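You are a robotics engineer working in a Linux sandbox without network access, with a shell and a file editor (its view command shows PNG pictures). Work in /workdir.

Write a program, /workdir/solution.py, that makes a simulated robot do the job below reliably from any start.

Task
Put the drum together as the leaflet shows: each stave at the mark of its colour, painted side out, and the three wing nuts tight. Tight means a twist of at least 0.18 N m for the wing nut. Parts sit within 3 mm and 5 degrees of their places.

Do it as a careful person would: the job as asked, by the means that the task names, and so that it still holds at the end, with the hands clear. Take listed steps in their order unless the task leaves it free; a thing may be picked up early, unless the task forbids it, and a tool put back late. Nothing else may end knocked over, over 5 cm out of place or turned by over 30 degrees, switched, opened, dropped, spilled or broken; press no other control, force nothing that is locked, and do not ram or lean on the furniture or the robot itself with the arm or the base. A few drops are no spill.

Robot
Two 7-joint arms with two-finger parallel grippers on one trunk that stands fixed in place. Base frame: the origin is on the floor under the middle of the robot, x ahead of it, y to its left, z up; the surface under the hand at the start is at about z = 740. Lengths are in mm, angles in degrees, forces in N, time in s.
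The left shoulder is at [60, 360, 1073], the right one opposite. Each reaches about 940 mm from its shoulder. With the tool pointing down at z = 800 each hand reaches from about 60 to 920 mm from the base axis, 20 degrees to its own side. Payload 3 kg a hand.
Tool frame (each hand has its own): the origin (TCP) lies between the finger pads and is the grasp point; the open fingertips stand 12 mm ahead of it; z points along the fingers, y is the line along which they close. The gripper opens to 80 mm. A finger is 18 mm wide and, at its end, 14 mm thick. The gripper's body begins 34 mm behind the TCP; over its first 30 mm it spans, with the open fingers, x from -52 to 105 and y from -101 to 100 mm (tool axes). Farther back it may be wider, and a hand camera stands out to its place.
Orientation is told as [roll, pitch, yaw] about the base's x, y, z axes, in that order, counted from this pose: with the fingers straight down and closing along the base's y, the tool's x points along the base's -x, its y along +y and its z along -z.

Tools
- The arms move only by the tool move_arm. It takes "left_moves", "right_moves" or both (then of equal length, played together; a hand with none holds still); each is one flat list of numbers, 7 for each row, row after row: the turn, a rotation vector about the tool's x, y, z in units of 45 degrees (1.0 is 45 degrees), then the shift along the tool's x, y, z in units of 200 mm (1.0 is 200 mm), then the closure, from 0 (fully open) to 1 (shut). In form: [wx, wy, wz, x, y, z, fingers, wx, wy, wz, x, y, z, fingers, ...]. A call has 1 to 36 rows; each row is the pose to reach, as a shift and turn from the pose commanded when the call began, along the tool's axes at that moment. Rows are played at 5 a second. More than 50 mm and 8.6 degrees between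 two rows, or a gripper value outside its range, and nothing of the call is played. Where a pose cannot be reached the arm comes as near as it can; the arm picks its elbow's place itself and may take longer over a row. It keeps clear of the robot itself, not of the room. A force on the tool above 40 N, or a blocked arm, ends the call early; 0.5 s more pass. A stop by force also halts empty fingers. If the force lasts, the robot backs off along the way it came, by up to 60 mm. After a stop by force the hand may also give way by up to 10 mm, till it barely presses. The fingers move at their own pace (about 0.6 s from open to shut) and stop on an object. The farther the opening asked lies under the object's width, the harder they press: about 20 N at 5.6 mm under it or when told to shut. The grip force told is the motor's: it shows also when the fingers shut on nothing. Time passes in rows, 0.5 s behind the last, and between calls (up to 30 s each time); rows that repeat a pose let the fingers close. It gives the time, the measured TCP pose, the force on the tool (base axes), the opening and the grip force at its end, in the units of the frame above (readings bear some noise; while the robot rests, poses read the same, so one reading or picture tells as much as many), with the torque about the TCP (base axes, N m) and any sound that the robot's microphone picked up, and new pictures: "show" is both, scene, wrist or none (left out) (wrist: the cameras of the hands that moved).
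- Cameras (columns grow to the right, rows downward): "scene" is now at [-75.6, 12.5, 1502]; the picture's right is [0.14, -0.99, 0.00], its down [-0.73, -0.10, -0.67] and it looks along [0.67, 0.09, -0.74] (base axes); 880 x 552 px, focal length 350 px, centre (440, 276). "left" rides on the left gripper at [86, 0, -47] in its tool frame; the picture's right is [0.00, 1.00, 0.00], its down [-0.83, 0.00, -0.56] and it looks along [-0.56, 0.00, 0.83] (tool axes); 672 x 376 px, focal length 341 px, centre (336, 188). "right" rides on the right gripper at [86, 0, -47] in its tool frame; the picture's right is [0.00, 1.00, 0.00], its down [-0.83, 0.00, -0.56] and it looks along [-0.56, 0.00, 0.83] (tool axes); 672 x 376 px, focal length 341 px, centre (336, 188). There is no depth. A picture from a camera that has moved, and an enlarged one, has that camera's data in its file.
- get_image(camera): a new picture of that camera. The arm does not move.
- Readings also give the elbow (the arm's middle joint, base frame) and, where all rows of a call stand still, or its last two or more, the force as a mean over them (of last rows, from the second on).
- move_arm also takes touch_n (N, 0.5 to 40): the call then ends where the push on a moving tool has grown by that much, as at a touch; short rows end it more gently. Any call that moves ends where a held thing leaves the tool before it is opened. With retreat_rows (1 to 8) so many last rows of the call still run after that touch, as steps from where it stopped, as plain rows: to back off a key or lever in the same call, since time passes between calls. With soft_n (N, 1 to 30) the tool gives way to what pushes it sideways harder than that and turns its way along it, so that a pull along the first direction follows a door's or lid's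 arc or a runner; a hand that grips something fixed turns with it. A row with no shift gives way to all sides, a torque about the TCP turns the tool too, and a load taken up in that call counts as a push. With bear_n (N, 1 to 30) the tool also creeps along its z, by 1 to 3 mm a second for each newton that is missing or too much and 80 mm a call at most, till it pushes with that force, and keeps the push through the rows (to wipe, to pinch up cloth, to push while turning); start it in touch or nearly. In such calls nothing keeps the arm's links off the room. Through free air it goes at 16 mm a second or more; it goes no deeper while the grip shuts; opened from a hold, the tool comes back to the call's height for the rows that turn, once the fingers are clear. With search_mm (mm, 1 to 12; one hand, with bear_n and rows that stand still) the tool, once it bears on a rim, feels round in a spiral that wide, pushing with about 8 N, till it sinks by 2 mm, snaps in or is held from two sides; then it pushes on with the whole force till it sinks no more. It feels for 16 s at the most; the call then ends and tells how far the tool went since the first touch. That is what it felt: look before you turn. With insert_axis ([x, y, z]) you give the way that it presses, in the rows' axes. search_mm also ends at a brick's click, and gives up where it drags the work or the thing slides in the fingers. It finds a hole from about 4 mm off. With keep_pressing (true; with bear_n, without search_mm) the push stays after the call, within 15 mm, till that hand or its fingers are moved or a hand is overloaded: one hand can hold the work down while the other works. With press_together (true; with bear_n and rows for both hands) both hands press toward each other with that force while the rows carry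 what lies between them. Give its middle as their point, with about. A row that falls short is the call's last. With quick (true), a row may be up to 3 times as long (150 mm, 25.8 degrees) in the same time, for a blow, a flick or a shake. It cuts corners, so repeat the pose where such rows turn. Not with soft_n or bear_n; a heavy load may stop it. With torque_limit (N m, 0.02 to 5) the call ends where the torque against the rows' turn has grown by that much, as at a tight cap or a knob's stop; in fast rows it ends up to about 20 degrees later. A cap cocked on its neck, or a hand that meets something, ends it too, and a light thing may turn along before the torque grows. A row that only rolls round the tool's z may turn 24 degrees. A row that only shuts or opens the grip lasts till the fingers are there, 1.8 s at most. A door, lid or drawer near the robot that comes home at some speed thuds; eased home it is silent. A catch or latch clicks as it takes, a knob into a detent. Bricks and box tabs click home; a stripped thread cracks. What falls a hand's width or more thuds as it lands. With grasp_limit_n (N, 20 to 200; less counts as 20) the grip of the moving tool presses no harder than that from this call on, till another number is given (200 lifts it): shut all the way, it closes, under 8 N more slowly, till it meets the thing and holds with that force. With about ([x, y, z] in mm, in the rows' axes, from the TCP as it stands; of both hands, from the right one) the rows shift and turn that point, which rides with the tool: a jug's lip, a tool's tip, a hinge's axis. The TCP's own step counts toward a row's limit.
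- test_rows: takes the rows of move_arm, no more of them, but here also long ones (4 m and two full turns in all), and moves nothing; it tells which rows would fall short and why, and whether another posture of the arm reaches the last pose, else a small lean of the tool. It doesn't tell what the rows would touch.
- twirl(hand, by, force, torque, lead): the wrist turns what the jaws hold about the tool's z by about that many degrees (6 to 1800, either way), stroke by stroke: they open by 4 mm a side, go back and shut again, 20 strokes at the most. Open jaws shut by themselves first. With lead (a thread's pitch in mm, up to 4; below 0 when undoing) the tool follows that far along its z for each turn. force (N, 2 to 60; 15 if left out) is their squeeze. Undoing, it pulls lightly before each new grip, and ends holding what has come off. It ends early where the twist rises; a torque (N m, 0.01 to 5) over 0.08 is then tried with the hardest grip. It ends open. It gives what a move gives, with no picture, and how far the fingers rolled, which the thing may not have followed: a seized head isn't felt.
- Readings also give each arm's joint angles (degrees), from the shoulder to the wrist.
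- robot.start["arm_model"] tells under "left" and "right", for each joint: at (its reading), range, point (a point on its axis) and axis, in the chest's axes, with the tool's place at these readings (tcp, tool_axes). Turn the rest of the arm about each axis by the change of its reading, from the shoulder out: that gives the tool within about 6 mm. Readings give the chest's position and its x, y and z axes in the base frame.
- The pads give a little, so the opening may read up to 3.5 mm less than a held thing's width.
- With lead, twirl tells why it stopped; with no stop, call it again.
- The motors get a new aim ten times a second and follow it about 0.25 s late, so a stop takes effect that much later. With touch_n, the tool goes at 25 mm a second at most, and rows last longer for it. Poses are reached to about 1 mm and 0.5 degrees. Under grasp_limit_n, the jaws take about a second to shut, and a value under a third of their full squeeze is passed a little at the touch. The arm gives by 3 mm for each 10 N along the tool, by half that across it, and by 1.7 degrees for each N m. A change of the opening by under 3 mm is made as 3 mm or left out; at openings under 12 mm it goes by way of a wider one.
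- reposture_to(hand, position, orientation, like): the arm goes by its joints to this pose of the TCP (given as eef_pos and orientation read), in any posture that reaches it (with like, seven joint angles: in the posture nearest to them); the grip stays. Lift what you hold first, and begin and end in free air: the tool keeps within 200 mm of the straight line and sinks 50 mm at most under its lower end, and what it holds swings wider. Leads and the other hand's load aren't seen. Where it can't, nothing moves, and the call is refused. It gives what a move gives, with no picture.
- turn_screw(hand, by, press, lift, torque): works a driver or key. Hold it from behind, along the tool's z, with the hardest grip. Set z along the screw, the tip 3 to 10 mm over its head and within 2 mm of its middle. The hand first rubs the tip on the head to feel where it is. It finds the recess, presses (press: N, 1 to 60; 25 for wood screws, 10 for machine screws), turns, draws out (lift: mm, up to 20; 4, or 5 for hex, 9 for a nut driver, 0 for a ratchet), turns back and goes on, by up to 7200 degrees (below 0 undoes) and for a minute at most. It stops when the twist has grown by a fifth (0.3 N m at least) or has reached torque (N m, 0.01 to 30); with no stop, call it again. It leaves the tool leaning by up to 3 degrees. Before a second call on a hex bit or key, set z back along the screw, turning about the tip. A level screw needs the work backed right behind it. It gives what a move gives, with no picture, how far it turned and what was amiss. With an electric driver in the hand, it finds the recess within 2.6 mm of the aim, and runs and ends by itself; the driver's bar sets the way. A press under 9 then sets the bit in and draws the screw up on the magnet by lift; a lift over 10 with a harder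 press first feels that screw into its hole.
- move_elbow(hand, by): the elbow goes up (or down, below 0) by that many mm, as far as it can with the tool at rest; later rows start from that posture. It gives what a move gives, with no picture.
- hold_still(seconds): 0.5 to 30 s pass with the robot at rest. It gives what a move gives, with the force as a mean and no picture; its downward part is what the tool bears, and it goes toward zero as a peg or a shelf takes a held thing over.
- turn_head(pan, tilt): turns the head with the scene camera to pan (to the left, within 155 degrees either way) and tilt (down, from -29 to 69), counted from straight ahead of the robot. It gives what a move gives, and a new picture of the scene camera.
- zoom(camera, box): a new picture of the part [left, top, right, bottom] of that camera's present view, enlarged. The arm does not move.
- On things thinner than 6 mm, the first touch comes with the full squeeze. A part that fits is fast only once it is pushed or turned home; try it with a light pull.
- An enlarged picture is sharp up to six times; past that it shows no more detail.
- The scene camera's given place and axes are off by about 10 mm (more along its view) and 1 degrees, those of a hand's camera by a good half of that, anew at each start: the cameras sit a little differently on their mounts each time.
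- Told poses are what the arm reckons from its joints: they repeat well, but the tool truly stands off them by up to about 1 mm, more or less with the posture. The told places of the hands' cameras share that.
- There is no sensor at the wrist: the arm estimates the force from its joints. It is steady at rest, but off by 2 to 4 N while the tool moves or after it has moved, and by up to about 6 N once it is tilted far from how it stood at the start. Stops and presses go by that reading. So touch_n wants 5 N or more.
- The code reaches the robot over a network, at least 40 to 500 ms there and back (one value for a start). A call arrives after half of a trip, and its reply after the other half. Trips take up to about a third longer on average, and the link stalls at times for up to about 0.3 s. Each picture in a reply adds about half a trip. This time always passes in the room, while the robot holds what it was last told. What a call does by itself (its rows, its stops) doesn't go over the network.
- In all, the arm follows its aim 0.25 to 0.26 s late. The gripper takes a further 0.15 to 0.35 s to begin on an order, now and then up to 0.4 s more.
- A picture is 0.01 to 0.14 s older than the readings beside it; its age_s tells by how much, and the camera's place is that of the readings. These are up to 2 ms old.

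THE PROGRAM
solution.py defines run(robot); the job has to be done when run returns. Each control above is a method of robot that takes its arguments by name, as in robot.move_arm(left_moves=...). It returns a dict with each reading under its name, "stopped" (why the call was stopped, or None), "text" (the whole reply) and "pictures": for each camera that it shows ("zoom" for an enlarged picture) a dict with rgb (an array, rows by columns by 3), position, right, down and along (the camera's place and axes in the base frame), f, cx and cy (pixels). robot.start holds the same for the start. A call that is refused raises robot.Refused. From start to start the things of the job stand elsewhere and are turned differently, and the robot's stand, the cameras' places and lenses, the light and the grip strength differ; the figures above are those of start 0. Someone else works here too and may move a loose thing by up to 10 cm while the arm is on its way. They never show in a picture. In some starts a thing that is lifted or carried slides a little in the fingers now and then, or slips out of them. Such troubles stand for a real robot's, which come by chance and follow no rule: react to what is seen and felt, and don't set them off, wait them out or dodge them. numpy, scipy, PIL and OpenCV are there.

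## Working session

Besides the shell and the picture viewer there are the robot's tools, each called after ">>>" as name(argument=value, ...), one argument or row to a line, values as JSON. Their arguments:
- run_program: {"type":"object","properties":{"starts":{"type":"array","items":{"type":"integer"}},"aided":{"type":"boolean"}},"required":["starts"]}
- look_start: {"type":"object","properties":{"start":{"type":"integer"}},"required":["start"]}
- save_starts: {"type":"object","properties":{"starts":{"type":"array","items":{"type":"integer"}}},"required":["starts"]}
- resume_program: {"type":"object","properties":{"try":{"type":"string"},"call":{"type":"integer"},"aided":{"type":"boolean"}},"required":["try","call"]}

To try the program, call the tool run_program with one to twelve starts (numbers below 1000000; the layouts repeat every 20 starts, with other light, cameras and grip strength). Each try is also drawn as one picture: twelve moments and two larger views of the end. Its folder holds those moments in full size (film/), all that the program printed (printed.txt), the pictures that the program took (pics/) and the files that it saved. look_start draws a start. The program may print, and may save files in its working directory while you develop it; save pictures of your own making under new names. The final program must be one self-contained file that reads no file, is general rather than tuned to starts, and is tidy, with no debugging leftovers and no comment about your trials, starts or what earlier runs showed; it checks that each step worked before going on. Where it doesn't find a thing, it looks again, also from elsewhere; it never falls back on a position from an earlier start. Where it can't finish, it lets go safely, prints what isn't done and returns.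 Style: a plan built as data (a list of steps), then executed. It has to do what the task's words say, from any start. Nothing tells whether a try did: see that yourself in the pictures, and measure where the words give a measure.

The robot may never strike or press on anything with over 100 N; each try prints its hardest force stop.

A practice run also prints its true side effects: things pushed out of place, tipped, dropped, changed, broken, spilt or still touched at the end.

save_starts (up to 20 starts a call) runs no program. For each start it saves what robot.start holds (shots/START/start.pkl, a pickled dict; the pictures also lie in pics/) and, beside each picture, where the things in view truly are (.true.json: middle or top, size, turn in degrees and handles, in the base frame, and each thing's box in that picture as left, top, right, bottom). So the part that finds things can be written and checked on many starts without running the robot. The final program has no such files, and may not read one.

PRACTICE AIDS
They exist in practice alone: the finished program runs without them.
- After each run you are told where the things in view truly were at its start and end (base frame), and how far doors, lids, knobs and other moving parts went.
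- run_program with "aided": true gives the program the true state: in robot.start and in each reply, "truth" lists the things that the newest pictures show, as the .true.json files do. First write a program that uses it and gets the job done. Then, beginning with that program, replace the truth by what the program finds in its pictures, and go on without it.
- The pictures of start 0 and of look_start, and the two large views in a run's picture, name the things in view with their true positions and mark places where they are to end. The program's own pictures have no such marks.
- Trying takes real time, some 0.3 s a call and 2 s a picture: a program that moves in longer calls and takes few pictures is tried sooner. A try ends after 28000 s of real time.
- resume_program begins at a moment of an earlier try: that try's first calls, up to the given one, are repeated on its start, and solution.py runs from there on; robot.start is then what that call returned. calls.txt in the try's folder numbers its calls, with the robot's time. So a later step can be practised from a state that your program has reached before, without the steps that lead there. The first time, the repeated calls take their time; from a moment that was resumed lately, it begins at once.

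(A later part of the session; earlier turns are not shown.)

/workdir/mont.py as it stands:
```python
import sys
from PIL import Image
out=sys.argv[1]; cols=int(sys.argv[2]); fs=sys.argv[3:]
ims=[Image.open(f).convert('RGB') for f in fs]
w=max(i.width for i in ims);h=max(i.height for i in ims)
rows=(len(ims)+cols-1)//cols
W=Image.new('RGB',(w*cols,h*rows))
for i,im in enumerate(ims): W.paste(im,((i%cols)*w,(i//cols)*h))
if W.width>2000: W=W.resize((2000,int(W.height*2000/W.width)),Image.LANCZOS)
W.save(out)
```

View /workdir/v/a.png

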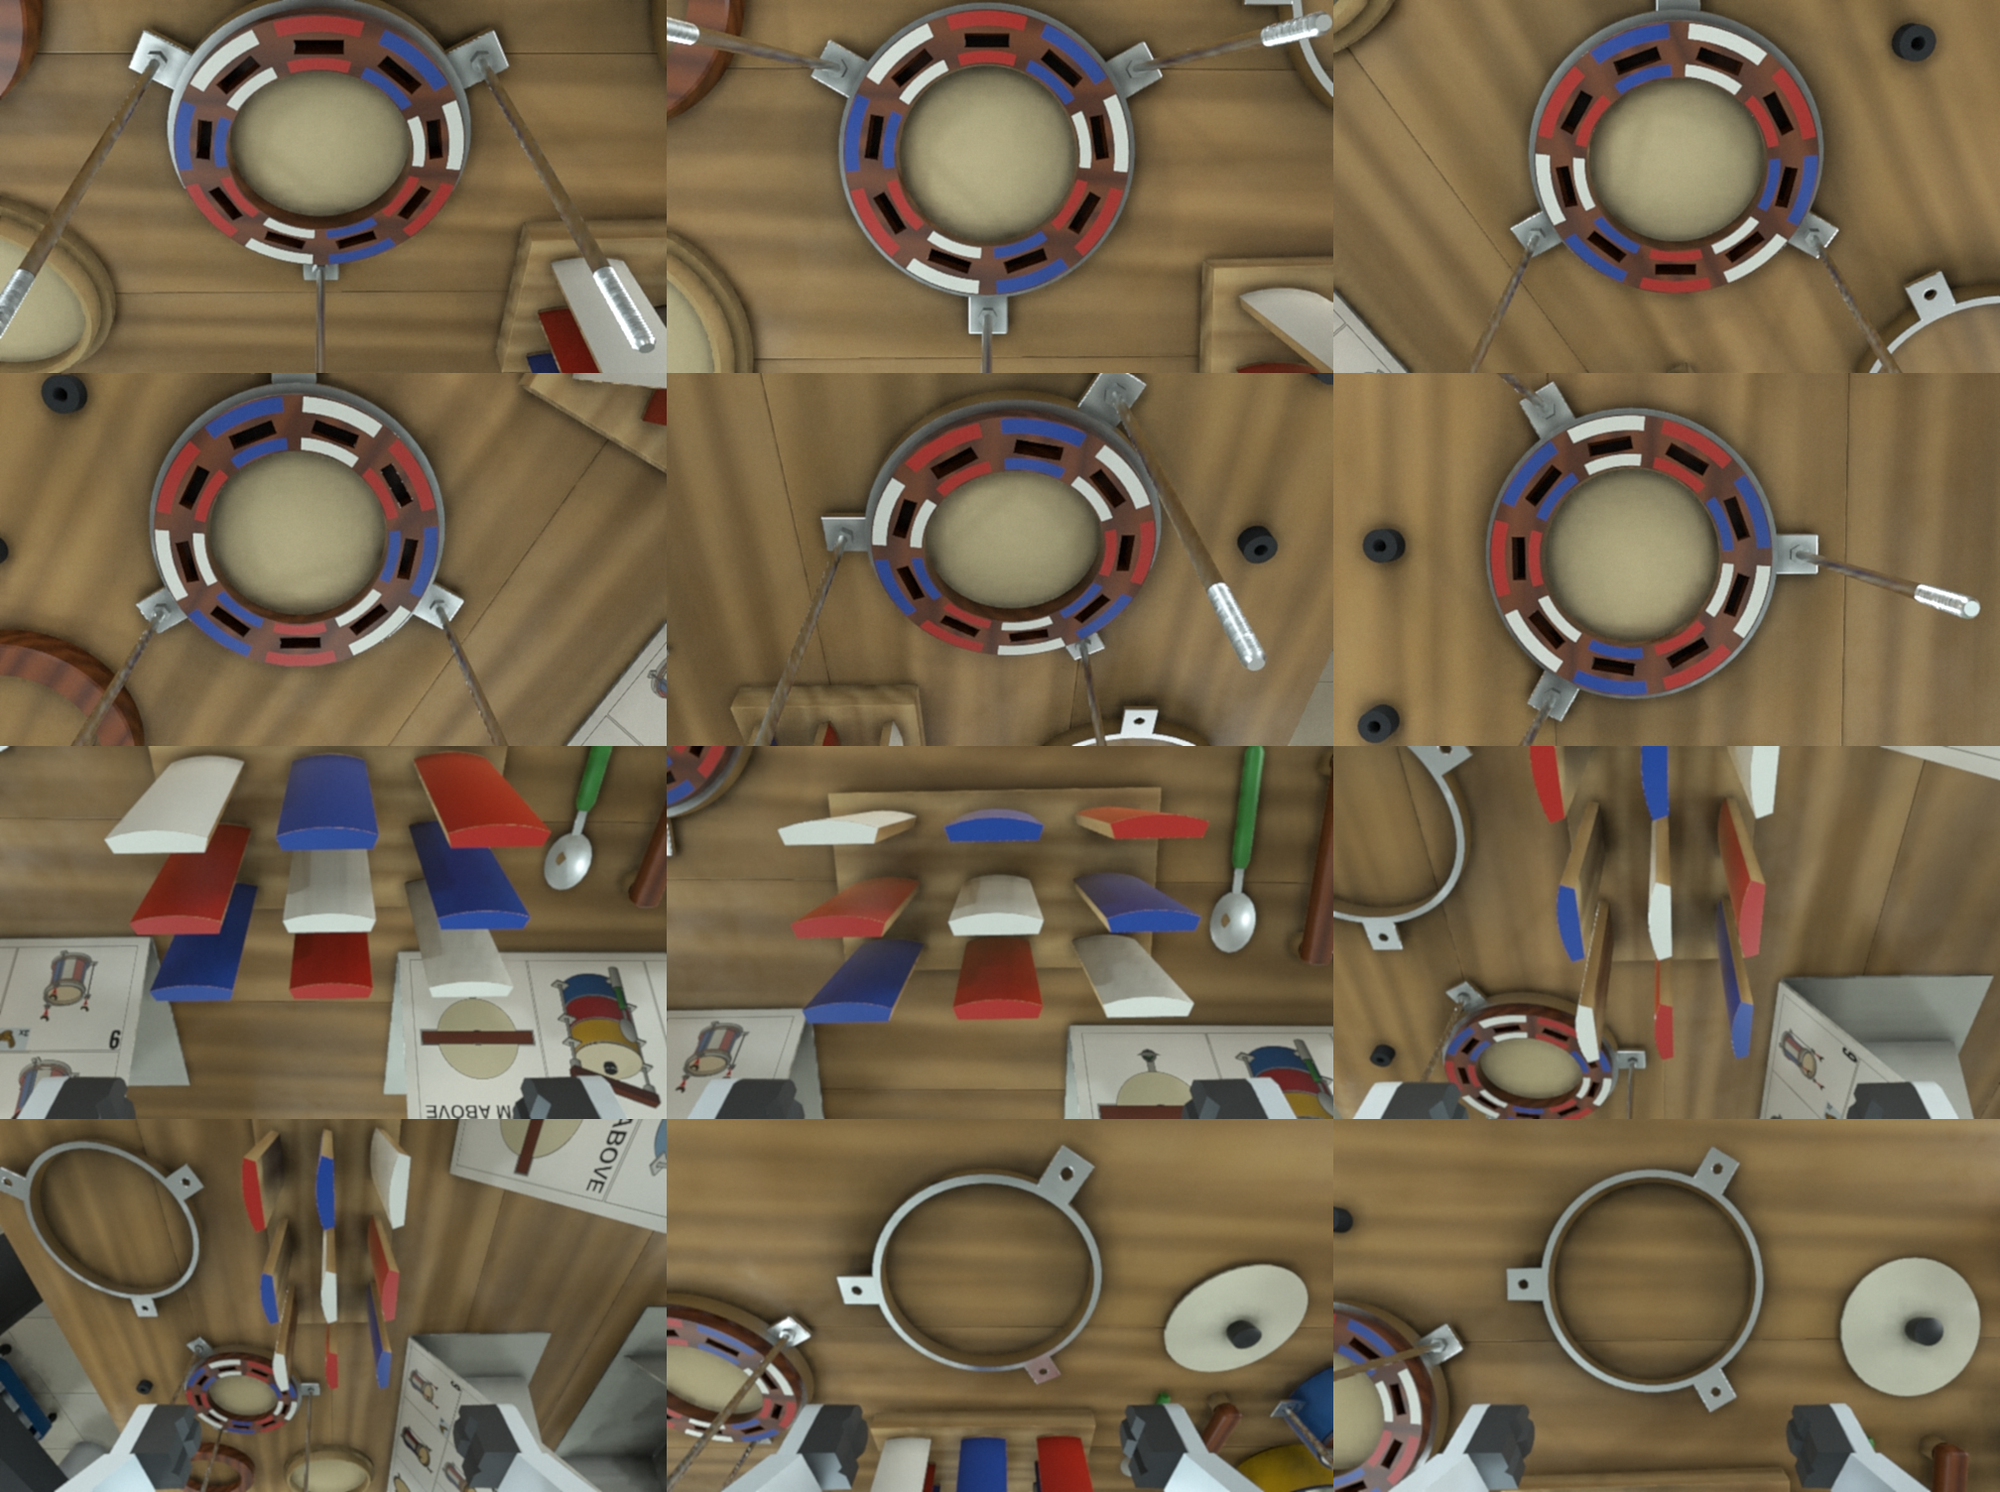

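```bash
cd /workdir; cat > lib1.py <<'E'
import numpy as np, time, pickle
from scipy.spatial.transform import Rotation as Rot
R0=np.diag([-1.,1,-1]); UP=np.array([0,0,1.])
SH={'left':np.array([60,360,1073.]),'right':np.array([60,-360,1073.])}
def rv(v): return Rot.from_rotvec(v,degrees=True).as_matrix()
def RM(o): return Rot.from_euler('xyz',o,degrees=True).as_matrix()@R0
def down(yaw=0,pitch=0,roll=0): return Rot.from_euler('z',yaw,degrees=True).as_matrix()@Rot.from_euler('xy',[roll,pitch],degrees=True).as_matrix()@R0
def split(h,p,R):
    z=R[:,2]; ax=np.cross(-UP,z); n=np.linalg.norm(ax)
    sw=ax/n*np.degrees(np.arctan2(n,-z[2])) if n>1e-9 else np.zeros(3)
    T=rv(sw).T@R@R0; tw=np.degrees(np.arctan2(T[1,0],T[0,0]))
    d=p-207*z-SH[h]; mid=np.degrees(np.arctan2(d[1],d[0]))+(-45 if h=='left' else 45)
    return sw,mid+(tw-mid+180)%360-180
def reach(h,p,R):
    d=np.array(p)-207*R[:,2]-SH[h]; a=d@R[:,2]
    return np.hypot(a,np.linalg.norm(d-a*R[:,2])-88)
class B:
    def __init__(s,robot):
        s.r=robot; s.last=robot.start; s.g={h:1-s.last[h+'_gripper_width']/80 if s.last[h+'_gripper_force']<3 else 1 for h in('left','right')}
        s.g={h:min(1,max(0,v)) for h,v in s.g.items()}
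        s.cmd={h:s.pose(h) for h in SH}; s.log=open('log.txt','w')
    def pose(s,h): return np.array(s.last[h+'_eef_pos']),RM(s.last[h+'_orientation'])
    def rep(s,h,tag=''):
        l=s.last; s.log.write(l['text']+'\n\n'); s.log.flush()
        ex=[x for x in l['text'].split('\n') if not any(k in x for k in('clock','_eef_pos','_orientation','_contact_f','_moment','_gripper_','_joint an','_elbow','chest ','head pan','joints allow'))]
        print(tag,h,'t',l['clock'],'at',l[h+'_eef_pos'],l[h+'_orientation'],'F',l[h+'_contact_force'],'M',l[h+'_moment'],'w',l[h+'_gripper_width'],l[h+'_gripper_force'],'q',np.round(l[h+'_joint angles']).astype(int).tolist(),ex)
    def go(s,h,p=None,R=None,w=None,step=40,astep=8,hold=0,strict=True,**kw):
        p0,Ra=s.cmd[h]
        p=p0 if p is None else np.array(p,float); R=Ra if R is None else R
        if w is not None: s.g[h]=float(np.clip(1-w/80,0,1))
        s0,t0=split(h,p0,Ra); s1,t1=split(h,p,R)
        n=max(1,int(np.ceil(max(np.linalg.norm(p-p0)/step,np.hypot(np.linalg.norm(s1-s0),t1-t0)/astep))))
        P=[(p0+(p-p0)*i/n,rv(s0+(s1-s0)*i/n)@down(t0+(t1-t0)*i/n)) for i in list(range(1,n+1))+[n]*hold]
        while P:
            k=len(P) if len(P)<=36 and abs(t1-t0)<170 else min(20,len(P))
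            ch,P=P[:k],P[k:]; p0,Ra=s.cmd[h]; rows=[]
            for q,Q in ch: rows+=list(Rot.from_matrix(Ra.T@Q).as_rotvec(degrees=True)/45)+list(Ra.T@(q-p0)/200)+[s.g[h]]
            s.last=s.r.move_arm(**{h+'_moves':[float(x) for x in rows]},**kw); s.cmd[h]=ch[-1]
            s.rep(h,str(p.round(1)))
            bad=s.last['stopped'] or 'out of reach' in s.last['text']
            if bad or 'bear_n' in kw or 'soft_n' in kw: s.cmd[h]=s.pose(h)
            if bad:
                if strict and 'touch_n' not in kw and 'torque_limit' not in kw and 'bear_n' not in kw: raise RuntimeError('fell short')
                break
        return s.last
    def still(s,h,t=0.5):
        s.last=s.r.hold_still(seconds=t); s.rep(h,'still'); return s.last
def proj(c,P):
    d=np.array(P,float)-c['position']; z=d@np.array(c['along'])
    return np.stack([c['cx']+c['f']*(d@np.array(c['right']))/z,c['cy']+c['f']*(d@np.array(c['down']))/z],-1)
CAMP=np.array([86.,0,-47]); CAMA=np.array([-0.5616,0,0.8274])
def viewpose(P,dist,yaw,pitch=0,roll=0):
    R=down(yaw,pitch,roll)
    return np.array(P,float)-R@(CAMP+CAMA*dist),R
def zoomat(robot,h,c,P,k):
    u,v=proj(c,P); w=c['cx']/k; hh=c['cy']/k
    u=np.clip(u,w,2*c['cx']-w); v=np.clip(v,hh,2*c['cy']-hh)
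    return robot.zoom(camera=h,box=[float(u-w),float(v-hh),float(u+w),float(v+hh)])['pictures']['zoom']
def pic(robot,h): return robot.get_image(camera=h)['pictures'][h]
E
python3 - <<'E'
import json,numpy as np
for n,px in (('015',(770,125)),('015',(760,275)),('016',(750,328))):
    c=json.load(open(f'/workdir/runs/003_start0/pics/{n}_zoom.json'))
    d=np.array(c['along'])+np.array(c['right'])*(px[0]-c['cx'])/c['f']+np.array(c['down'])*(px[1]-c['cy'])/c['f']
    p=np.array(c['position']); print(p+d*(747-p[2])/d[2])
E
```

```text
[ 652.15127992 -368.10274818  747.        ]
[ 562.0859192  -348.58383855  747.        ]
[ 741.71647994 -373.98817726  747.        ]
```

```bash
cd /workdir; cat lib1.py > solution.py; cat >> solution.py <<'E'
def run(robot):
    b=B(robot)
    b.go('left',[400,600,1100])
    def view(h,P,d,yaw,pitch,roll,k):
        p,R=viewpose(P,d,yaw,pitch,roll)
        print('reach',reach(h,p,R))
        b.go(h,p,R); b.still(h,1)
        c=pic(robot,h)
        if k>1: zoomat(robot,h,c,P,k)
    C=[644,5,770]
    for yaw,pitch,roll in [(0,0,0),(60,15,0),(120,10,0),(180,15,0),(-60,15,0)]:
        view('right',C,300,yaw,pitch,roll,1.5)
    b.still('right');b.still('right');b.still('right',2)
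    view('right',[538,-213,750],250,0,0,0,1.3)
    view('right',[538,-213,750],250,0,30,0,1.3)
    view('right',[538,-213,750],250,90,-20,0,1.3)
    view('right',[754,-229,750],250,0,0,0,1.3)
    view('right',[754,-229,750],250,0,25,0,1.3)
    view('right',[754,-229,750],250,90,-20,0,1.3)
    b.go('right',[500,-100,1000],down())
    view('right',[474,-97,746],150,0,0,0,4)
    view('right',[474,-97,746],150,0,30,0,4)
    for yaw,pitch,roll in [(0,30,0),(0,0,0),(90,0,0),(180,0,0),(-60,0,0)]:
        view('right',[560,-335,746],170,yaw,pitch,roll,2.5)
    b.go('right',[500,-300,1000],down())
    c=pic(robot,'scene')
    zoomat(robot,'scene',c,[500,-300,1050],4)
    b.go('right',[500,-300,1000],down(90))
    zoomat(robot,'scene',c,[500,-300,1050],4)
    b.go('right',[400,-550,1100],down())
    for yaw,pitch,roll in [(0,0,0),(60,15,0),(-60,15,0),(-120,10,0),(180,15,0)]:
        view('left',C,300,yaw,pitch,roll,1.5)
    for yaw,pitch,roll in [(-90,0,0),(0,0,0),(0,15,0)]:
        view('left',[757,255,880],200,yaw,pitch,roll,1.2)
    for yaw,pitch,roll in [(0,0,0),(0,30,0),(-90,-20,0)]:
        view('left',[544,267,750],260,yaw,pitch,roll,1)
E
```

```text
(no output)
```

>>> run_program(
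  starts=[0],
)

```text
start 0: the program crashed; ended at 57 s after 42 calls; force stops 0; side effects: none; picture: runs/006_start0/film.png
truly, at the start (base frame, mm): drum base middle [644.0, 5.0, 840.0], turned -90.0 degrees; red stave middle [709.0, 332.0, 814.0], turned -89.0 degrees; white stave middle [757.0, 255.0, 814.0], turned -89.0 degrees; blue stave middle [805.0, 179.0, 814.0], turned -89.0 degrees; red stave middle [759.0, 177.0, 814.0], turned -89.0 degrees; white stave middle [801.0, 335.0, 814.0], turned -89.0 degrees; blue stave middle [711.0, 254.0, 814.0], turned -89.0 degrees; red stave middle [803.0, 257.0, 814.0], turned -89.0 degrees; white stave middle [713.0, 176.0, 814.0], turned -89.0 degrees; blue stave middle [755.0, 333.0, 814.0], turned -89.0 degrees; bearing ring middle [538.0, -213.0, 750.0], turned -95.0 degrees; drum head middle [754.0, -229.0, 751.0], turned -95.0 degrees; tension hoop middle [544.0, 267.0, 748.0], turned -60.0 degrees; buffer middle [421.0, -178.0, 746.0], turned -21.0 degrees; buffer middle [482.0, 12.0, 746.0], turned -109.0 degrees; buffer middle [474.0, -97.0, 746.0], turned 31.0 degrees
truly, at the end (base frame, mm): drum base middle [644.0, 5.0, 840.0], turned -90.0 degrees; red stave middle [709.0, 332.0, 814.0], turned -89.0 degrees; white stave middle [757.0, 255.0, 814.0], turned -89.0 degrees; blue stave middle [805.0, 179.0, 814.0], turned -89.0 degrees; red stave middle [759.0, 177.0, 814.0], turned -89.0 degrees; white stave middle [801.0, 335.0, 814.0], turned -89.0 degrees; blue stave middle [711.0, 254.0, 814.0], turned -89.0 degrees; red stave middle [803.0, 257.0, 814.0], turned -89.0 degrees; white stave middle [713.0, 176.0, 814.0], turned -89.0 degrees; blue stave middle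 [755.0, 333.0, 814.0], turned -89.0 degrees; bearing ring middle [538.0, -213.0, 750.0], turned -95.0 degrees; drum head middle [754.0, -229.0, 751.0], turned -95.0 degrees; tension hoop middle [544.0, 267.0, 748.0], turned -60.0 degrees; buffer middle [421.0, -178.0, 746.0], turned -21.0 degrees; buffer middle [482.0, 12.0, 746.0], turned -109.0 degrees; buffer middle [474.0, -97.0, 746.0], turned 31.0 degrees
 M [0.23, 0.0, -0.13] w 79.9 0.0 q [16, -1, 3, 147, 0, 34, 19] ['left_mean force: [0.82, 1.67, 0.15]', 'right_mean force: [-0.77, -0.64, 1.36]']
reach 558.5044415876889
[ 570.8 -213.   915.6] right t 41.6 at [570.3, -213.3, 915.8] [0.1, 30.0, 0.2] F [-0.7, 0.7, -1.2] M [0.26, -0.06, -0.23] w 79.9 0.1 q [12, 25, 1, 105, 6, 79, 11] []
still right t 43.3 at [570.3, -213.3, 915.6] [0.1, 29.9, 0.2] F [-0.6, 0.1, -1.2] M [0.32, -0.03, -0.22] w 79.9 0.0 q [12, 25, 1, 106, 6, 79, 11] ['left_mean force: [0.09, 0.74, 0.82]', 'right_mean force: [-0.64, 0.04, -1.14]']
reach 390.9651594269886
[ 538.  -318.8  881.6] right t 47.1 at [537.8, -319.4, 881.3] [0.0, -19.8, 90.2] F [0.3, 1.9, 0.2] M [-0.14, 0.16, 0.07] w 79.9 0.1 q [-10, 9, 11, 140, 32, 36, -116] []
still right t 48.8 at [537.8, -319.5, 881.3] [0.2, -19.7, 90.0] F [-0.6, 1.8, 0.4] M [-0.11, 0.07, 0.05] w 79.9 0.1 q [-10, 9, 11, 140, 32, 36, -116] ['left_mean force: [0.96, 1.83, 0.43]', 'right_mean force: [-0.62, 1.67, 0.33]']
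reach 566.5770247533994
[ 699.6 -229.   909.8] right t 52.5 at [699.7, -229.3, 909.9] [0.1, 0.0, -0.2] F [-1.0, 1.3, 0.6] M [-0.1, -0.29, 0.02] w 79.9 0.1 q [18, 29, -7, 103, 4, 48, 9] []
still right t 54.2 at [699.5, -229.5, 910.2] [0.1, -0.1, 0.0] F [-1.2, 0.5, 1.0] M [-0.02, -0.22, -0.07] w 79.9 0.1 q [18, 29, -7, 103, 4, 48, 9] ['left_mean force: [1.46, 1.56, -0.2]', 'right_mean force: [-0.99, 0.45, 0.87]']
reach 733.6740575173427
[ 772.3 -229.   917.9] right t 56.5 at [766.2, -230.0, 917.9] [0.2, 22.9, 0.2] F [-2.8, 1.1, 0.9] M [0.14, -0.27, 0.08] w 79.9 0.1 q [10, 69, -3, 28, 7, 106, 9] ['right hand out of reach, approached as far as the arm can: row 4 (row 4: the arm is stretched; short by 7.0 mm and 2.0 degrees)']
Traceback (most recent call last):
  File "solution.py", line 77, in run
    view('right',[754,-229,750],250,0,25,0,1.3)
    ~~~~^^^^^^^^^^^^^^^^^^^^^^^^^^^^^^^^^^^^^^^
  File "solution.py", line 66, in view
    b.go(h,p,R); b.still(h,1)
    ~~~~^^^^^^^
  File "solution.py", line 43, in go
    if strict and 'touch_n' not in kw and 'torque_limit' not in kw and 'bear_n' not in kw: raise RuntimeError('fell short')
                                                                                           ^^^^^^^^^^^^^^^^^^^^^^^^^^^^^^^^
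RuntimeError: fell short
```

```bash
cd /workdir; cut -c1-150 runs/006_start0/printed.txt | head -24; cp runs/006_start0/solution.py /tmp/s.py; python3 - <<'E'
s=open('/workdir/solution.py').read()
s=s.replace("250,0,25,0,1.3","250,0,15,0,1.3").replace("        print('reach',reach(h,p,R))\n","        print('reach',reach(h,p,R))\n        if reach(h,p,R)>712: return\n")
open('/workdir/solution.py','w').write(s)
E
```

```text
[ 400.  600. 1100.] left t 2.4 at [400.4, 600.5, 1099.4] [-0.3, 0.0, 0.0] F [0.6, 0.7, 0.2] M [-0.08, -0.22, 0.09] w 79.9 0.0 q [-12, -26, -21, 139, -
reach 542.5802007630898
[561.5   5.  971.2] right t 4.3 at [561.2, 4.8, 971.9] [-0.1, 0.0, -0.1] F [-1.8, 1.0, 3.2] M [0.03, -0.25, -0.1] w 79.9 0.0 q [26, 19, 11, 109, -5, 5
still right t 6.0 at [561.4, 4.7, 971.6] [0.0, 0.1, 0.0] F [-2.1, 1.4, 3.5] M [-0.05, -0.28, -0.12] w 79.9 0.1 q [26, 19, 11, 109, -4, 53, 39] ['left_
reach 640.0161315031911
[630.2 -18.9 985.7] right t 8.9 at [629.5, -19.1, 986.1] [-0.1, 14.8, 60.1] F [-1.3, 1.0, 0.5] M [-0.13, -0.08, -0.01] w 79.9 0.1 q [21, 34, 16, 82, -
still right t 10.6 at [629.6, -19.4, 985.8] [-0.2, 14.8, 59.8] F [-1.1, 1.5, 0.0] M [-0.21, -0.01, -0.05] w 79.9 0.1 q [21, 34, 16, 82, -15, 80, -20] 
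reach 611.0166056695485
[667.1 -35.1 982.5] right t 13.6 at [667.1, -35.9, 982.5] [-0.2, 10.1, 120.2] F [0.0, -0.1, 2.4] M [-0.05, 0.02, -0.02] w 79.9 0.0 q [12, 31, 23, 90, 
still right t 15.3 at [667.0, -35.8, 982.4] [-0.2, 10.1, 120.1] F [-0.1, 0.0, 2.3] M [-0.06, 0.0, -0.02] w 79.9 0.1 q [12, 31, 23, 90, -25, 63, -77] [
reach 588.3776004654266
[671.6   5.  985.7] right t 18.3 at [672.0, 4.3, 986.5] [0.1, 15.1, -179.8] F [1.1, -0.3, 1.7] M [0.04, 0.16, -0.19] w 79.9 0.0 q [4, 31, 33, 96, -33,
still right t 19.9 at [671.8, 4.4, 986.3] [0.1, 15.0, -179.9] F [1.2, 0.0, 1.9] M [0.03, 0.14, -0.21] w 79.9 0.1 q [4, 31, 33, 96, -33, 48, -128] ['le
reach 610.6639546643192
[630.2  28.9 985.7] right t 25.2 at [644.8, 19.4, 985.5] [7.4, -4.2, 24.7] F [-0.7, 1.0, 2.0] M [-0.2, 0.03, -0.2] w 79.9 0.1 q [19, 29, 15, 94, 0, 53
[630.2  28.9 985.7] right t 28.2 at [630.2, 28.3, 985.7] [0.0, 15.0, -60.1] F [0.1, -0.6, 0.8] M [0.17, -0.15, -0.15] w 79.9 0.0 q [27, 29, 4, 91, 15,
still right t 29.9 at [630.2, 28.3, 985.8] [0.0, 15.0, -60.1] F [0.2, -1.1, 0.6] M [0.21, -0.13, -0.15] w 79.9 0.0 q [27, 29, 4, 91, 15, 60, 84] ['lef
still right t 31.7 at [630.2, 28.3, 985.8] [0.0, 15.0, -60.1] F [0.5, -0.9, 0.6] M [0.18, -0.12, -0.13] w 79.9 0.0 q [27, 29, 4, 91, 15, 60, 84] ['lef
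still right t 32.9 at [630.2, 28.3, 985.8] [0.0, 15.0, -60.1] F [0.4, -1.0, 0.8] M [0.21, -0.12, -0.13] w 79.9 0.1 q [27, 29, 4, 91, 15, 60, 84] ['lef
still right t 35.5 at [630.2, 28.3, 985.8] [0.0, 15.0, -60.1] F [0.4, -0.9, 0.4] M [0.22, -0.12, -0.14] w 79.9 0.1 q [27, 29, 4, 91, 15, 60, 84] ['lef
reach 363.0394474058925
[ 483.6 -213.   909.8] right t 37.8 at [483.2, -213.7, 910.0] [0.0, -0.3, 0.3] F [-0.1, -0.9, 1.6] M [0.21, 0.03, -0.13] w 79.9 0.0 q [16, -1, 3, 147,
still right t 39.5 at [483.4, -213.7, 909.8] [-0.1, -0.2, 0.0] F [-0.8, -0.8, 1.4] M [0.23, 0.0, -0.13] w 79.9 0.0 q [16, -1, 3, 147, 0, 34, 19] ['lef
reach 558.5044415876889
```

>>> run_program(
  starts=[0],
)

```text
start 0: the program crashed; ended at 72 s after 55 calls; force stops 1, the hardest at 40 N; side effects: none; picture: runs/007_start0/film.png
truly, at the start (base frame, mm): drum base middle [644.0, 5.0, 840.0], turned -90.0 degrees; red stave middle [709.0, 332.0, 814.0], turned -89.0 degrees; white stave middle [757.0, 255.0, 814.0], turned -89.0 degrees; blue stave middle [805.0, 179.0, 814.0], turned -89.0 degrees; red stave middle [759.0, 177.0, 814.0], turned -89.0 degrees; white stave middle [801.0, 335.0, 814.0], turned -89.0 degrees; blue stave middle [711.0, 254.0, 814.0], turned -89.0 degrees; red stave middle [803.0, 257.0, 814.0], turned -89.0 degrees; white stave middle [713.0, 176.0, 814.0], turned -89.0 degrees; blue stave middle [755.0, 333.0, 814.0], turned -89.0 degrees; bearing ring middle [538.0, -213.0, 750.0], turned -95.0 degrees; drum head middle [754.0, -229.0, 751.0], turned -95.0 degrees; tension hoop middle [544.0, 267.0, 748.0], turned -60.0 degrees; buffer middle [421.0, -178.0, 746.0], turned -21.0 degrees; buffer middle [482.0, 12.0, 746.0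], turned -109.0 degrees; buffer middle [474.0, -97.0, 746.0], turned 31.0 degrees
truly, at the end (base frame, mm): drum base middle [661.0, 13.0, 840.0], turned -82.0 degrees; red stave middle [709.0, 332.0, 814.0], turned -89.0 degrees; white stave middle [757.0, 255.0, 814.0], turned -89.0 degrees; blue stave middle [805.0, 179.0, 814.0], turned -89.0 degrees; red stave middle [759.0, 177.0, 814.0], turned -89.0 degrees; white stave middle [801.0, 335.0, 814.0], turned -89.0 degrees; blue stave middle [711.0, 254.0, 814.0], turned -89.0 degrees; red stave middle [803.0, 257.0, 814.0], turned -89.0 degrees; white stave middle [713.0, 176.0, 814.0], turned -89.0 degrees; blue stave middle [755.0, 333.0, 814.0], turned -89.0 degrees; bearing ring middle [538.0, -213.0, 750.0], turned -95.0 degrees; drum head middle [754.0, -229.0, 751.0], turned -95.0 degrees; tension hoop middle [544.0, 267.0, 748.0], turned -60.0 degrees; buffer middle [421.0, -178.0, 746.0], turned -21.0 degrees; buffer middle [482.0, 12.0, 746.0], turned -109.0 degrees; buffer middle [474.0, -97.0, 746.0], turned 31.0 degrees
9.1] [-0.1, 14.9, 0.0] F [-1.6, 0.0, 1.5] M [-0.01, -0.22, -0.19] w 79.9 0.1 q [14, 45, -5, 72, 6, 78, 7] []
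still right t 57.3 at [742.6, -229.8, 918.7] [-0.1, 14.9, 0.0] F [-2.8, 0.6, 0.8] M [-0.02, -0.26, -0.07] w 79.9 0.0 q [14, 45, -6, 71, 6, 78, 7] ['left_mean force: [0.38, 0.53, 0.49]', 'right_mean force: [-2.75, 0.5, 0.6]']
reach 607.5385284509535
[ 754.  -334.8  881.6] right t 61.1 at [753.8, -335.6, 881.9] [-0.2, -19.9, 90.1] F [-1.3, -0.2, 0.8] M [0.07, -0.04, 0.11] w 79.9 0.1 q [-16, 40, 17, 92, 12, 51, -100] []
still right t 62.8 at [753.9, -335.3, 881.7] [-0.2, -19.9, 90.1] F [-1.2, 0.0, 0.9] M [0.06, -0.04, 0.13] w 79.9 0.0 q [-16, 40, 17, 92, 12, 51, -100] ['left_mean force: [0.36, 0.62, 0.6]', 'right_mean force: [-1.26, -0.05, 0.96]']
[ 500. -100. 1000.] right t 66.4 at [499.6, -101.0, 1000.2] [-0.3, -0.2, 0.0] F [-0.1, -1.4, 1.7] M [0.2, 0.2, -0.12] w 79.9 0.1 q [15, -1, 15, 131, 0, 50, 31] []
reach 406.23126177969135
[475.8 -97.  823.1] right t 68.1 at [475.0, -97.7, 823.3] [-0.1, 0.0, 0.3] F [-1.7, 1.1, 1.0] M [-0.03, 0.05, 0.01] w 79.9 0.1 q [18, 18, 13, 139, -10, 24, 39] []
still right t 69.8 at [475.1, -97.8, 823.3] [-0.1, 0.0, 0.2] F [-1.3, 1.1, 0.7] M [-0.04, 0.09, 0.03] w 79.9 0.1 q [18, 18, 13, 139, -10, 24, 39] ['left_mean force: [0.25, 0.31, 0.4]', 'right_mean force: [-1.28, 1.09, 0.49]']
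reach 539.7668196936901
[514.1 -97.  811.9] right t 72.0 at [507.1, -97.6, 813.8] [0.5, 24.0, 0.0] F [-1.2, 1.4, 0.8] M [0.06, 0.08, 0.02] w 79.9 0.1 q [10, 31, 18, 116, 3, 55, 25] ['stops so far: 1, the hardest at 40 N', 'stopped in row 4 (right hand): the force on the tool passed its limit at 40 N (the readings are from after the stop); the commanded pose is now the measured one']
Traceback (most recent call last):
  File "solution.py", line 82, in run
    view('right',[474,-97,746],150,0,30,0,4)
    ~~~~^^^^^^^^^^^^^^^^^^^^^^^^^^^^^^^^^^^^
  File "solution.py", line 67, in view
    b.go(h,p,R); b.still(h,1)
    ~~~~^^^^^^^
  File "solution.py", line 43, in go
    if strict and 'touch_n' not in kw and 'torque_limit' not in kw and 'bear_n' not in kw: raise RuntimeError('fell short')
                                                                                           ^^^^^^^^^^^^^^^^^^^^^^^^^^^^^^^^
RuntimeError: fell short
```

```bash
cd /workdir; tail -6 runs/007_start0/calls.txt; python3 - <<'E'
s=open('/workdir/solution.py').read()
a=s.index("    for yaw,pitch,roll in [(0,0,0),(60,15,0),(120"); b=s.index("    for yaw,pitch,roll in [(0,30,0),(0,0,0),(90")
s=s[:a]+"    b.go('right',[450,-250,900])\n"+s[b:]
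s=s.replace("    b.go('left',[400,600,1100])\n","")
open('/workdir/solution.py','w').write(s)
E
```

```text
50 66.4 s move_arm
51 68.1 s move_arm
52 69.8 s hold_still
53 70.0 s get_image
54 70.3 s zoom
55 72.0 s move_arm
```

>>> resume_program(
  try="runs/007_start0",
  call=52,
)

```text
start 0: the program ran to its end; ended at 166 s after 69 calls; force stops 0; side effects: none; picture: runs/008_start0/film.png
truly, at the start (base frame, mm): drum base middle [644.0, 5.0, 840.0], turned -90.0 degrees; red stave middle [709.0, 332.0, 814.0], turned -89.0 degrees; white stave middle [757.0, 255.0, 814.0], turned -89.0 degrees; blue stave middle [805.0, 179.0, 814.0], turned -89.0 degrees; red stave middle [759.0, 177.0, 814.0], turned -89.0 degrees; white stave middle [801.0, 335.0, 814.0], turned -89.0 degrees; blue stave middle [711.0, 254.0, 814.0], turned -89.0 degrees; red stave middle [803.0, 257.0, 814.0], turned -89.0 degrees; white stave middle [713.0, 176.0, 814.0], turned -89.0 degrees; blue stave middle [755.0, 333.0, 814.0], turned -89.0 degrees; bearing ring middle [538.0, -213.0, 750.0], turned -95.0 degrees; drum head middle [754.0, -229.0, 751.0], turned -95.0 degrees; tension hoop middle [544.0, 267.0, 748.0], turned -60.0 degrees; buffer middle [421.0, -178.0, 746.0], turned -21.0 degrees; buffer middle [482.0, 12.0, 746.0], turned -109.0 degrees; buffer middle [474.0, -97.0, 746.0], turned 31.0 degrees
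truly, at the end (base frame, mm): drum base middle [644.0, 5.0, 840.0], turned -90.0 degrees; red stave middle [709.0, 332.0, 814.0], turned -89.0 degrees; white stave middle [757.0, 255.0, 814.0], turned -89.0 degrees; blue stave middle [805.0, 179.0, 814.0], turned -89.0 degrees; red stave middle [759.0, 177.0, 814.0], turned -89.0 degrees; white stave middle [801.0, 335.0, 814.0], turned -89.0 degrees; blue stave middle [711.0, 254.0, 814.0], turned -89.0 degrees; red stave middle [803.0, 257.0, 814.0], turned -89.0 degrees; white stave middle [713.0, 176.0, 814.0], turned -89.0 degrees; blue stave middle [755.0, 333.0, 814.0], turned -89.0 degrees; bearing ring middle [538.0, -213.0, 750.0], turned -95.0 degrees; drum head middle [754.0, -229.0, 751.0], turned -95.0 degrees; tension hoop middle [544.0, 267.0, 748.0], turned -60.0 degrees; buffer middle [421.0, -178.0, 746.0], turned -21.0 degrees; buffer middle [482.0, 12.0, 746.0], turned -109.0 degrees; buffer middle [474.0, -97.0, 746.0], turned 31.0 degrees
]
reach 627.5694206029366
[757.  281.3 998.5] left t 141.1 at [757.1, 281.5, 998.6] [-0.3, -0.2, -89.7] F [0.6, 0.3, 0.1] M [0.12, -0.11, 0.13] w 79.9 0.1 q [-14, 34, 26, 85, -15, 65, -75] []
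still left t 142.8 at [757.1, 281.5, 998.3] [-0.2, 0.0, -89.9] F [1.2, 0.1, 0.3] M [0.15, -0.04, 0.14] w 79.9 0.0 q [-14, 34, 26, 85, -15, 65, -75] ['left_mean force: [1.23, 0.07, 0.35]', 'right_mean force: [-1.6, 0.05, 0.53]']
reach 605.5196928006962
[730.7 255.  998.5] left t 146.5 at [731.4, 255.7, 998.0] [0.0, -0.1, 0.2] F [1.0, 0.9, 1.3] M [-0.17, -0.05, 0.04] w 79.9 0.1 q [-1, 27, 12, 92, -6, 61, 13] []
still left t 148.2 at [731.3, 255.4, 997.9] [0.0, -0.1, -0.1] F [0.7, 0.3, 1.3] M [-0.15, -0.09, 0.05] w 79.9 0.0 q [-1, 27, 12, 92, -6, 61, 12] ['left_mean force: [0.65, 0.38, 1.22]', 'right_mean force: [-1.3, 0.82, 0.61]']
reach 694.5708758318007
[ 762.2  255.  1001.3] left t 150.0 at [763.0, 255.1, 1000.7] [-0.1, 15.0, -0.2] F [-0.3, 1.5, 0.3] M [-0.18, -0.05, 0.15] w 79.9 0.0 q [2, 47, 11, 57, -5, 92, 11] []
still left t 151.7 at [762.9, 255.4, 1000.6] [0.0, 15.0, -0.1] F [-0.4, 0.9, 0.4] M [-0.07, -0.13, 0.14] w 79.9 0.0 q [2, 47, 11, 57, -5, 92, 11] ['left_mean force: [-0.34, 1.02, 0.39]', 'right_mean force: [-0.16, -0.99, 1.43]']
reach 349.96729095547846
[484.  267.  918.1] left t 155.4 at [484.5, 267.0, 918.0] [0.1, 0.0, 0.1] F [0.8, 0.7, 0.3] M [-0.01, -0.08, 0.06] w 79.9 0.0 q [-4, -4, 16, 149, 2, 35, 11] []
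still left t 157.1 at [484.8, 267.0, 918.1] [0.0, 0.0, 0.1] F [0.9, 0.8, 0.4] M [-0.01, -0.06, 0.06] w 79.9 0.1 q [-4, -4, 16, 149, 2, 35, 11] ['left_mean force: [0.9, 0.8, 0.32]', 'right_mean force: [1.02, 0.41, 1.39]']
reach 555.1697928492363
[576.1 267.  925.6] left t 159.0 at [577.4, 267.5, 925.0] [-0.1, 30.0, -0.2] F [-0.3, 0.5, 1.3] M [-0.23, -0.22, 0.15] w 79.9 0.1 q [-4, 24, 14, 106, -1, 80, 10] []
still left t 160.7 at [577.4, 267.4, 925.2] [-0.1, 30.0, -0.1] F [-0.1, 0.4, 1.4] M [-0.25, -0.28, 0.14] w 79.9 0.1 q [-4, 24, 14, 106, -1, 80, 10] ['left_mean force: [-0.12, 0.44, 1.43]', 'right_mean force: [2.13, -0.4, 0.93]']
reach 405.0412841238884
[544.  380.9 887.5] left t 164.2 at [544.8, 380.8, 887.3] [0.1, -19.8, -90.2] F [0.8, 0.5, 0.0] M [-0.04, -0.25, 0.04] w 79.9 0.1 q [-31, 10, 24, 138, 26, 38, -118] []
still left t 165.9 at [545.0, 380.7, 887.3] [0.0, -19.7, -90.0] F [0.8, 0.5, -0.1] M [-0.07, -0.25, 0.07] w 79.9 0.0 q [-30, 10, 24, 138, 26, 38, -118] ['left_mean force: [0.7, 0.46, -0.08]', 'right_mean force: [-0.09, 0.79, -0.14]']
```

```bash
cd /workdir; ls runs/008_start0/pics/*.png | xargs -n1 basename | tr '\n' ' '; P=(runs/008_start0/pics/*zoom*.png); Q=(runs/007_start0/pics/*zoom*.png); python3 mont.py v/a.png 3 ${P[@]:0:5} ${Q[@]: -7}; python3 mont.py v/b.png 2 ${P[@]:5:2}
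```

```text
070_right.png 071_zoom.png 075_right.png 076_zoom.png 080_right.png 081_zoom.png 085_right.png 086_zoom.png 091_right.png 092_zoom.png 095_scene.png 096_zoom.png 098_zoom.png 104_left.png 105_zoom.png 108_left.png 109_zoom.png 113_left.png 114_zoom.png 117_left.png 118_zoom.png 122_left.png 123_zoom.png 127_left.png 128_zoom.png 131_left.png 132_zoom.png 136_left.png 137_zoom.png 141_left.png 144_left.png 148_left.png 
```

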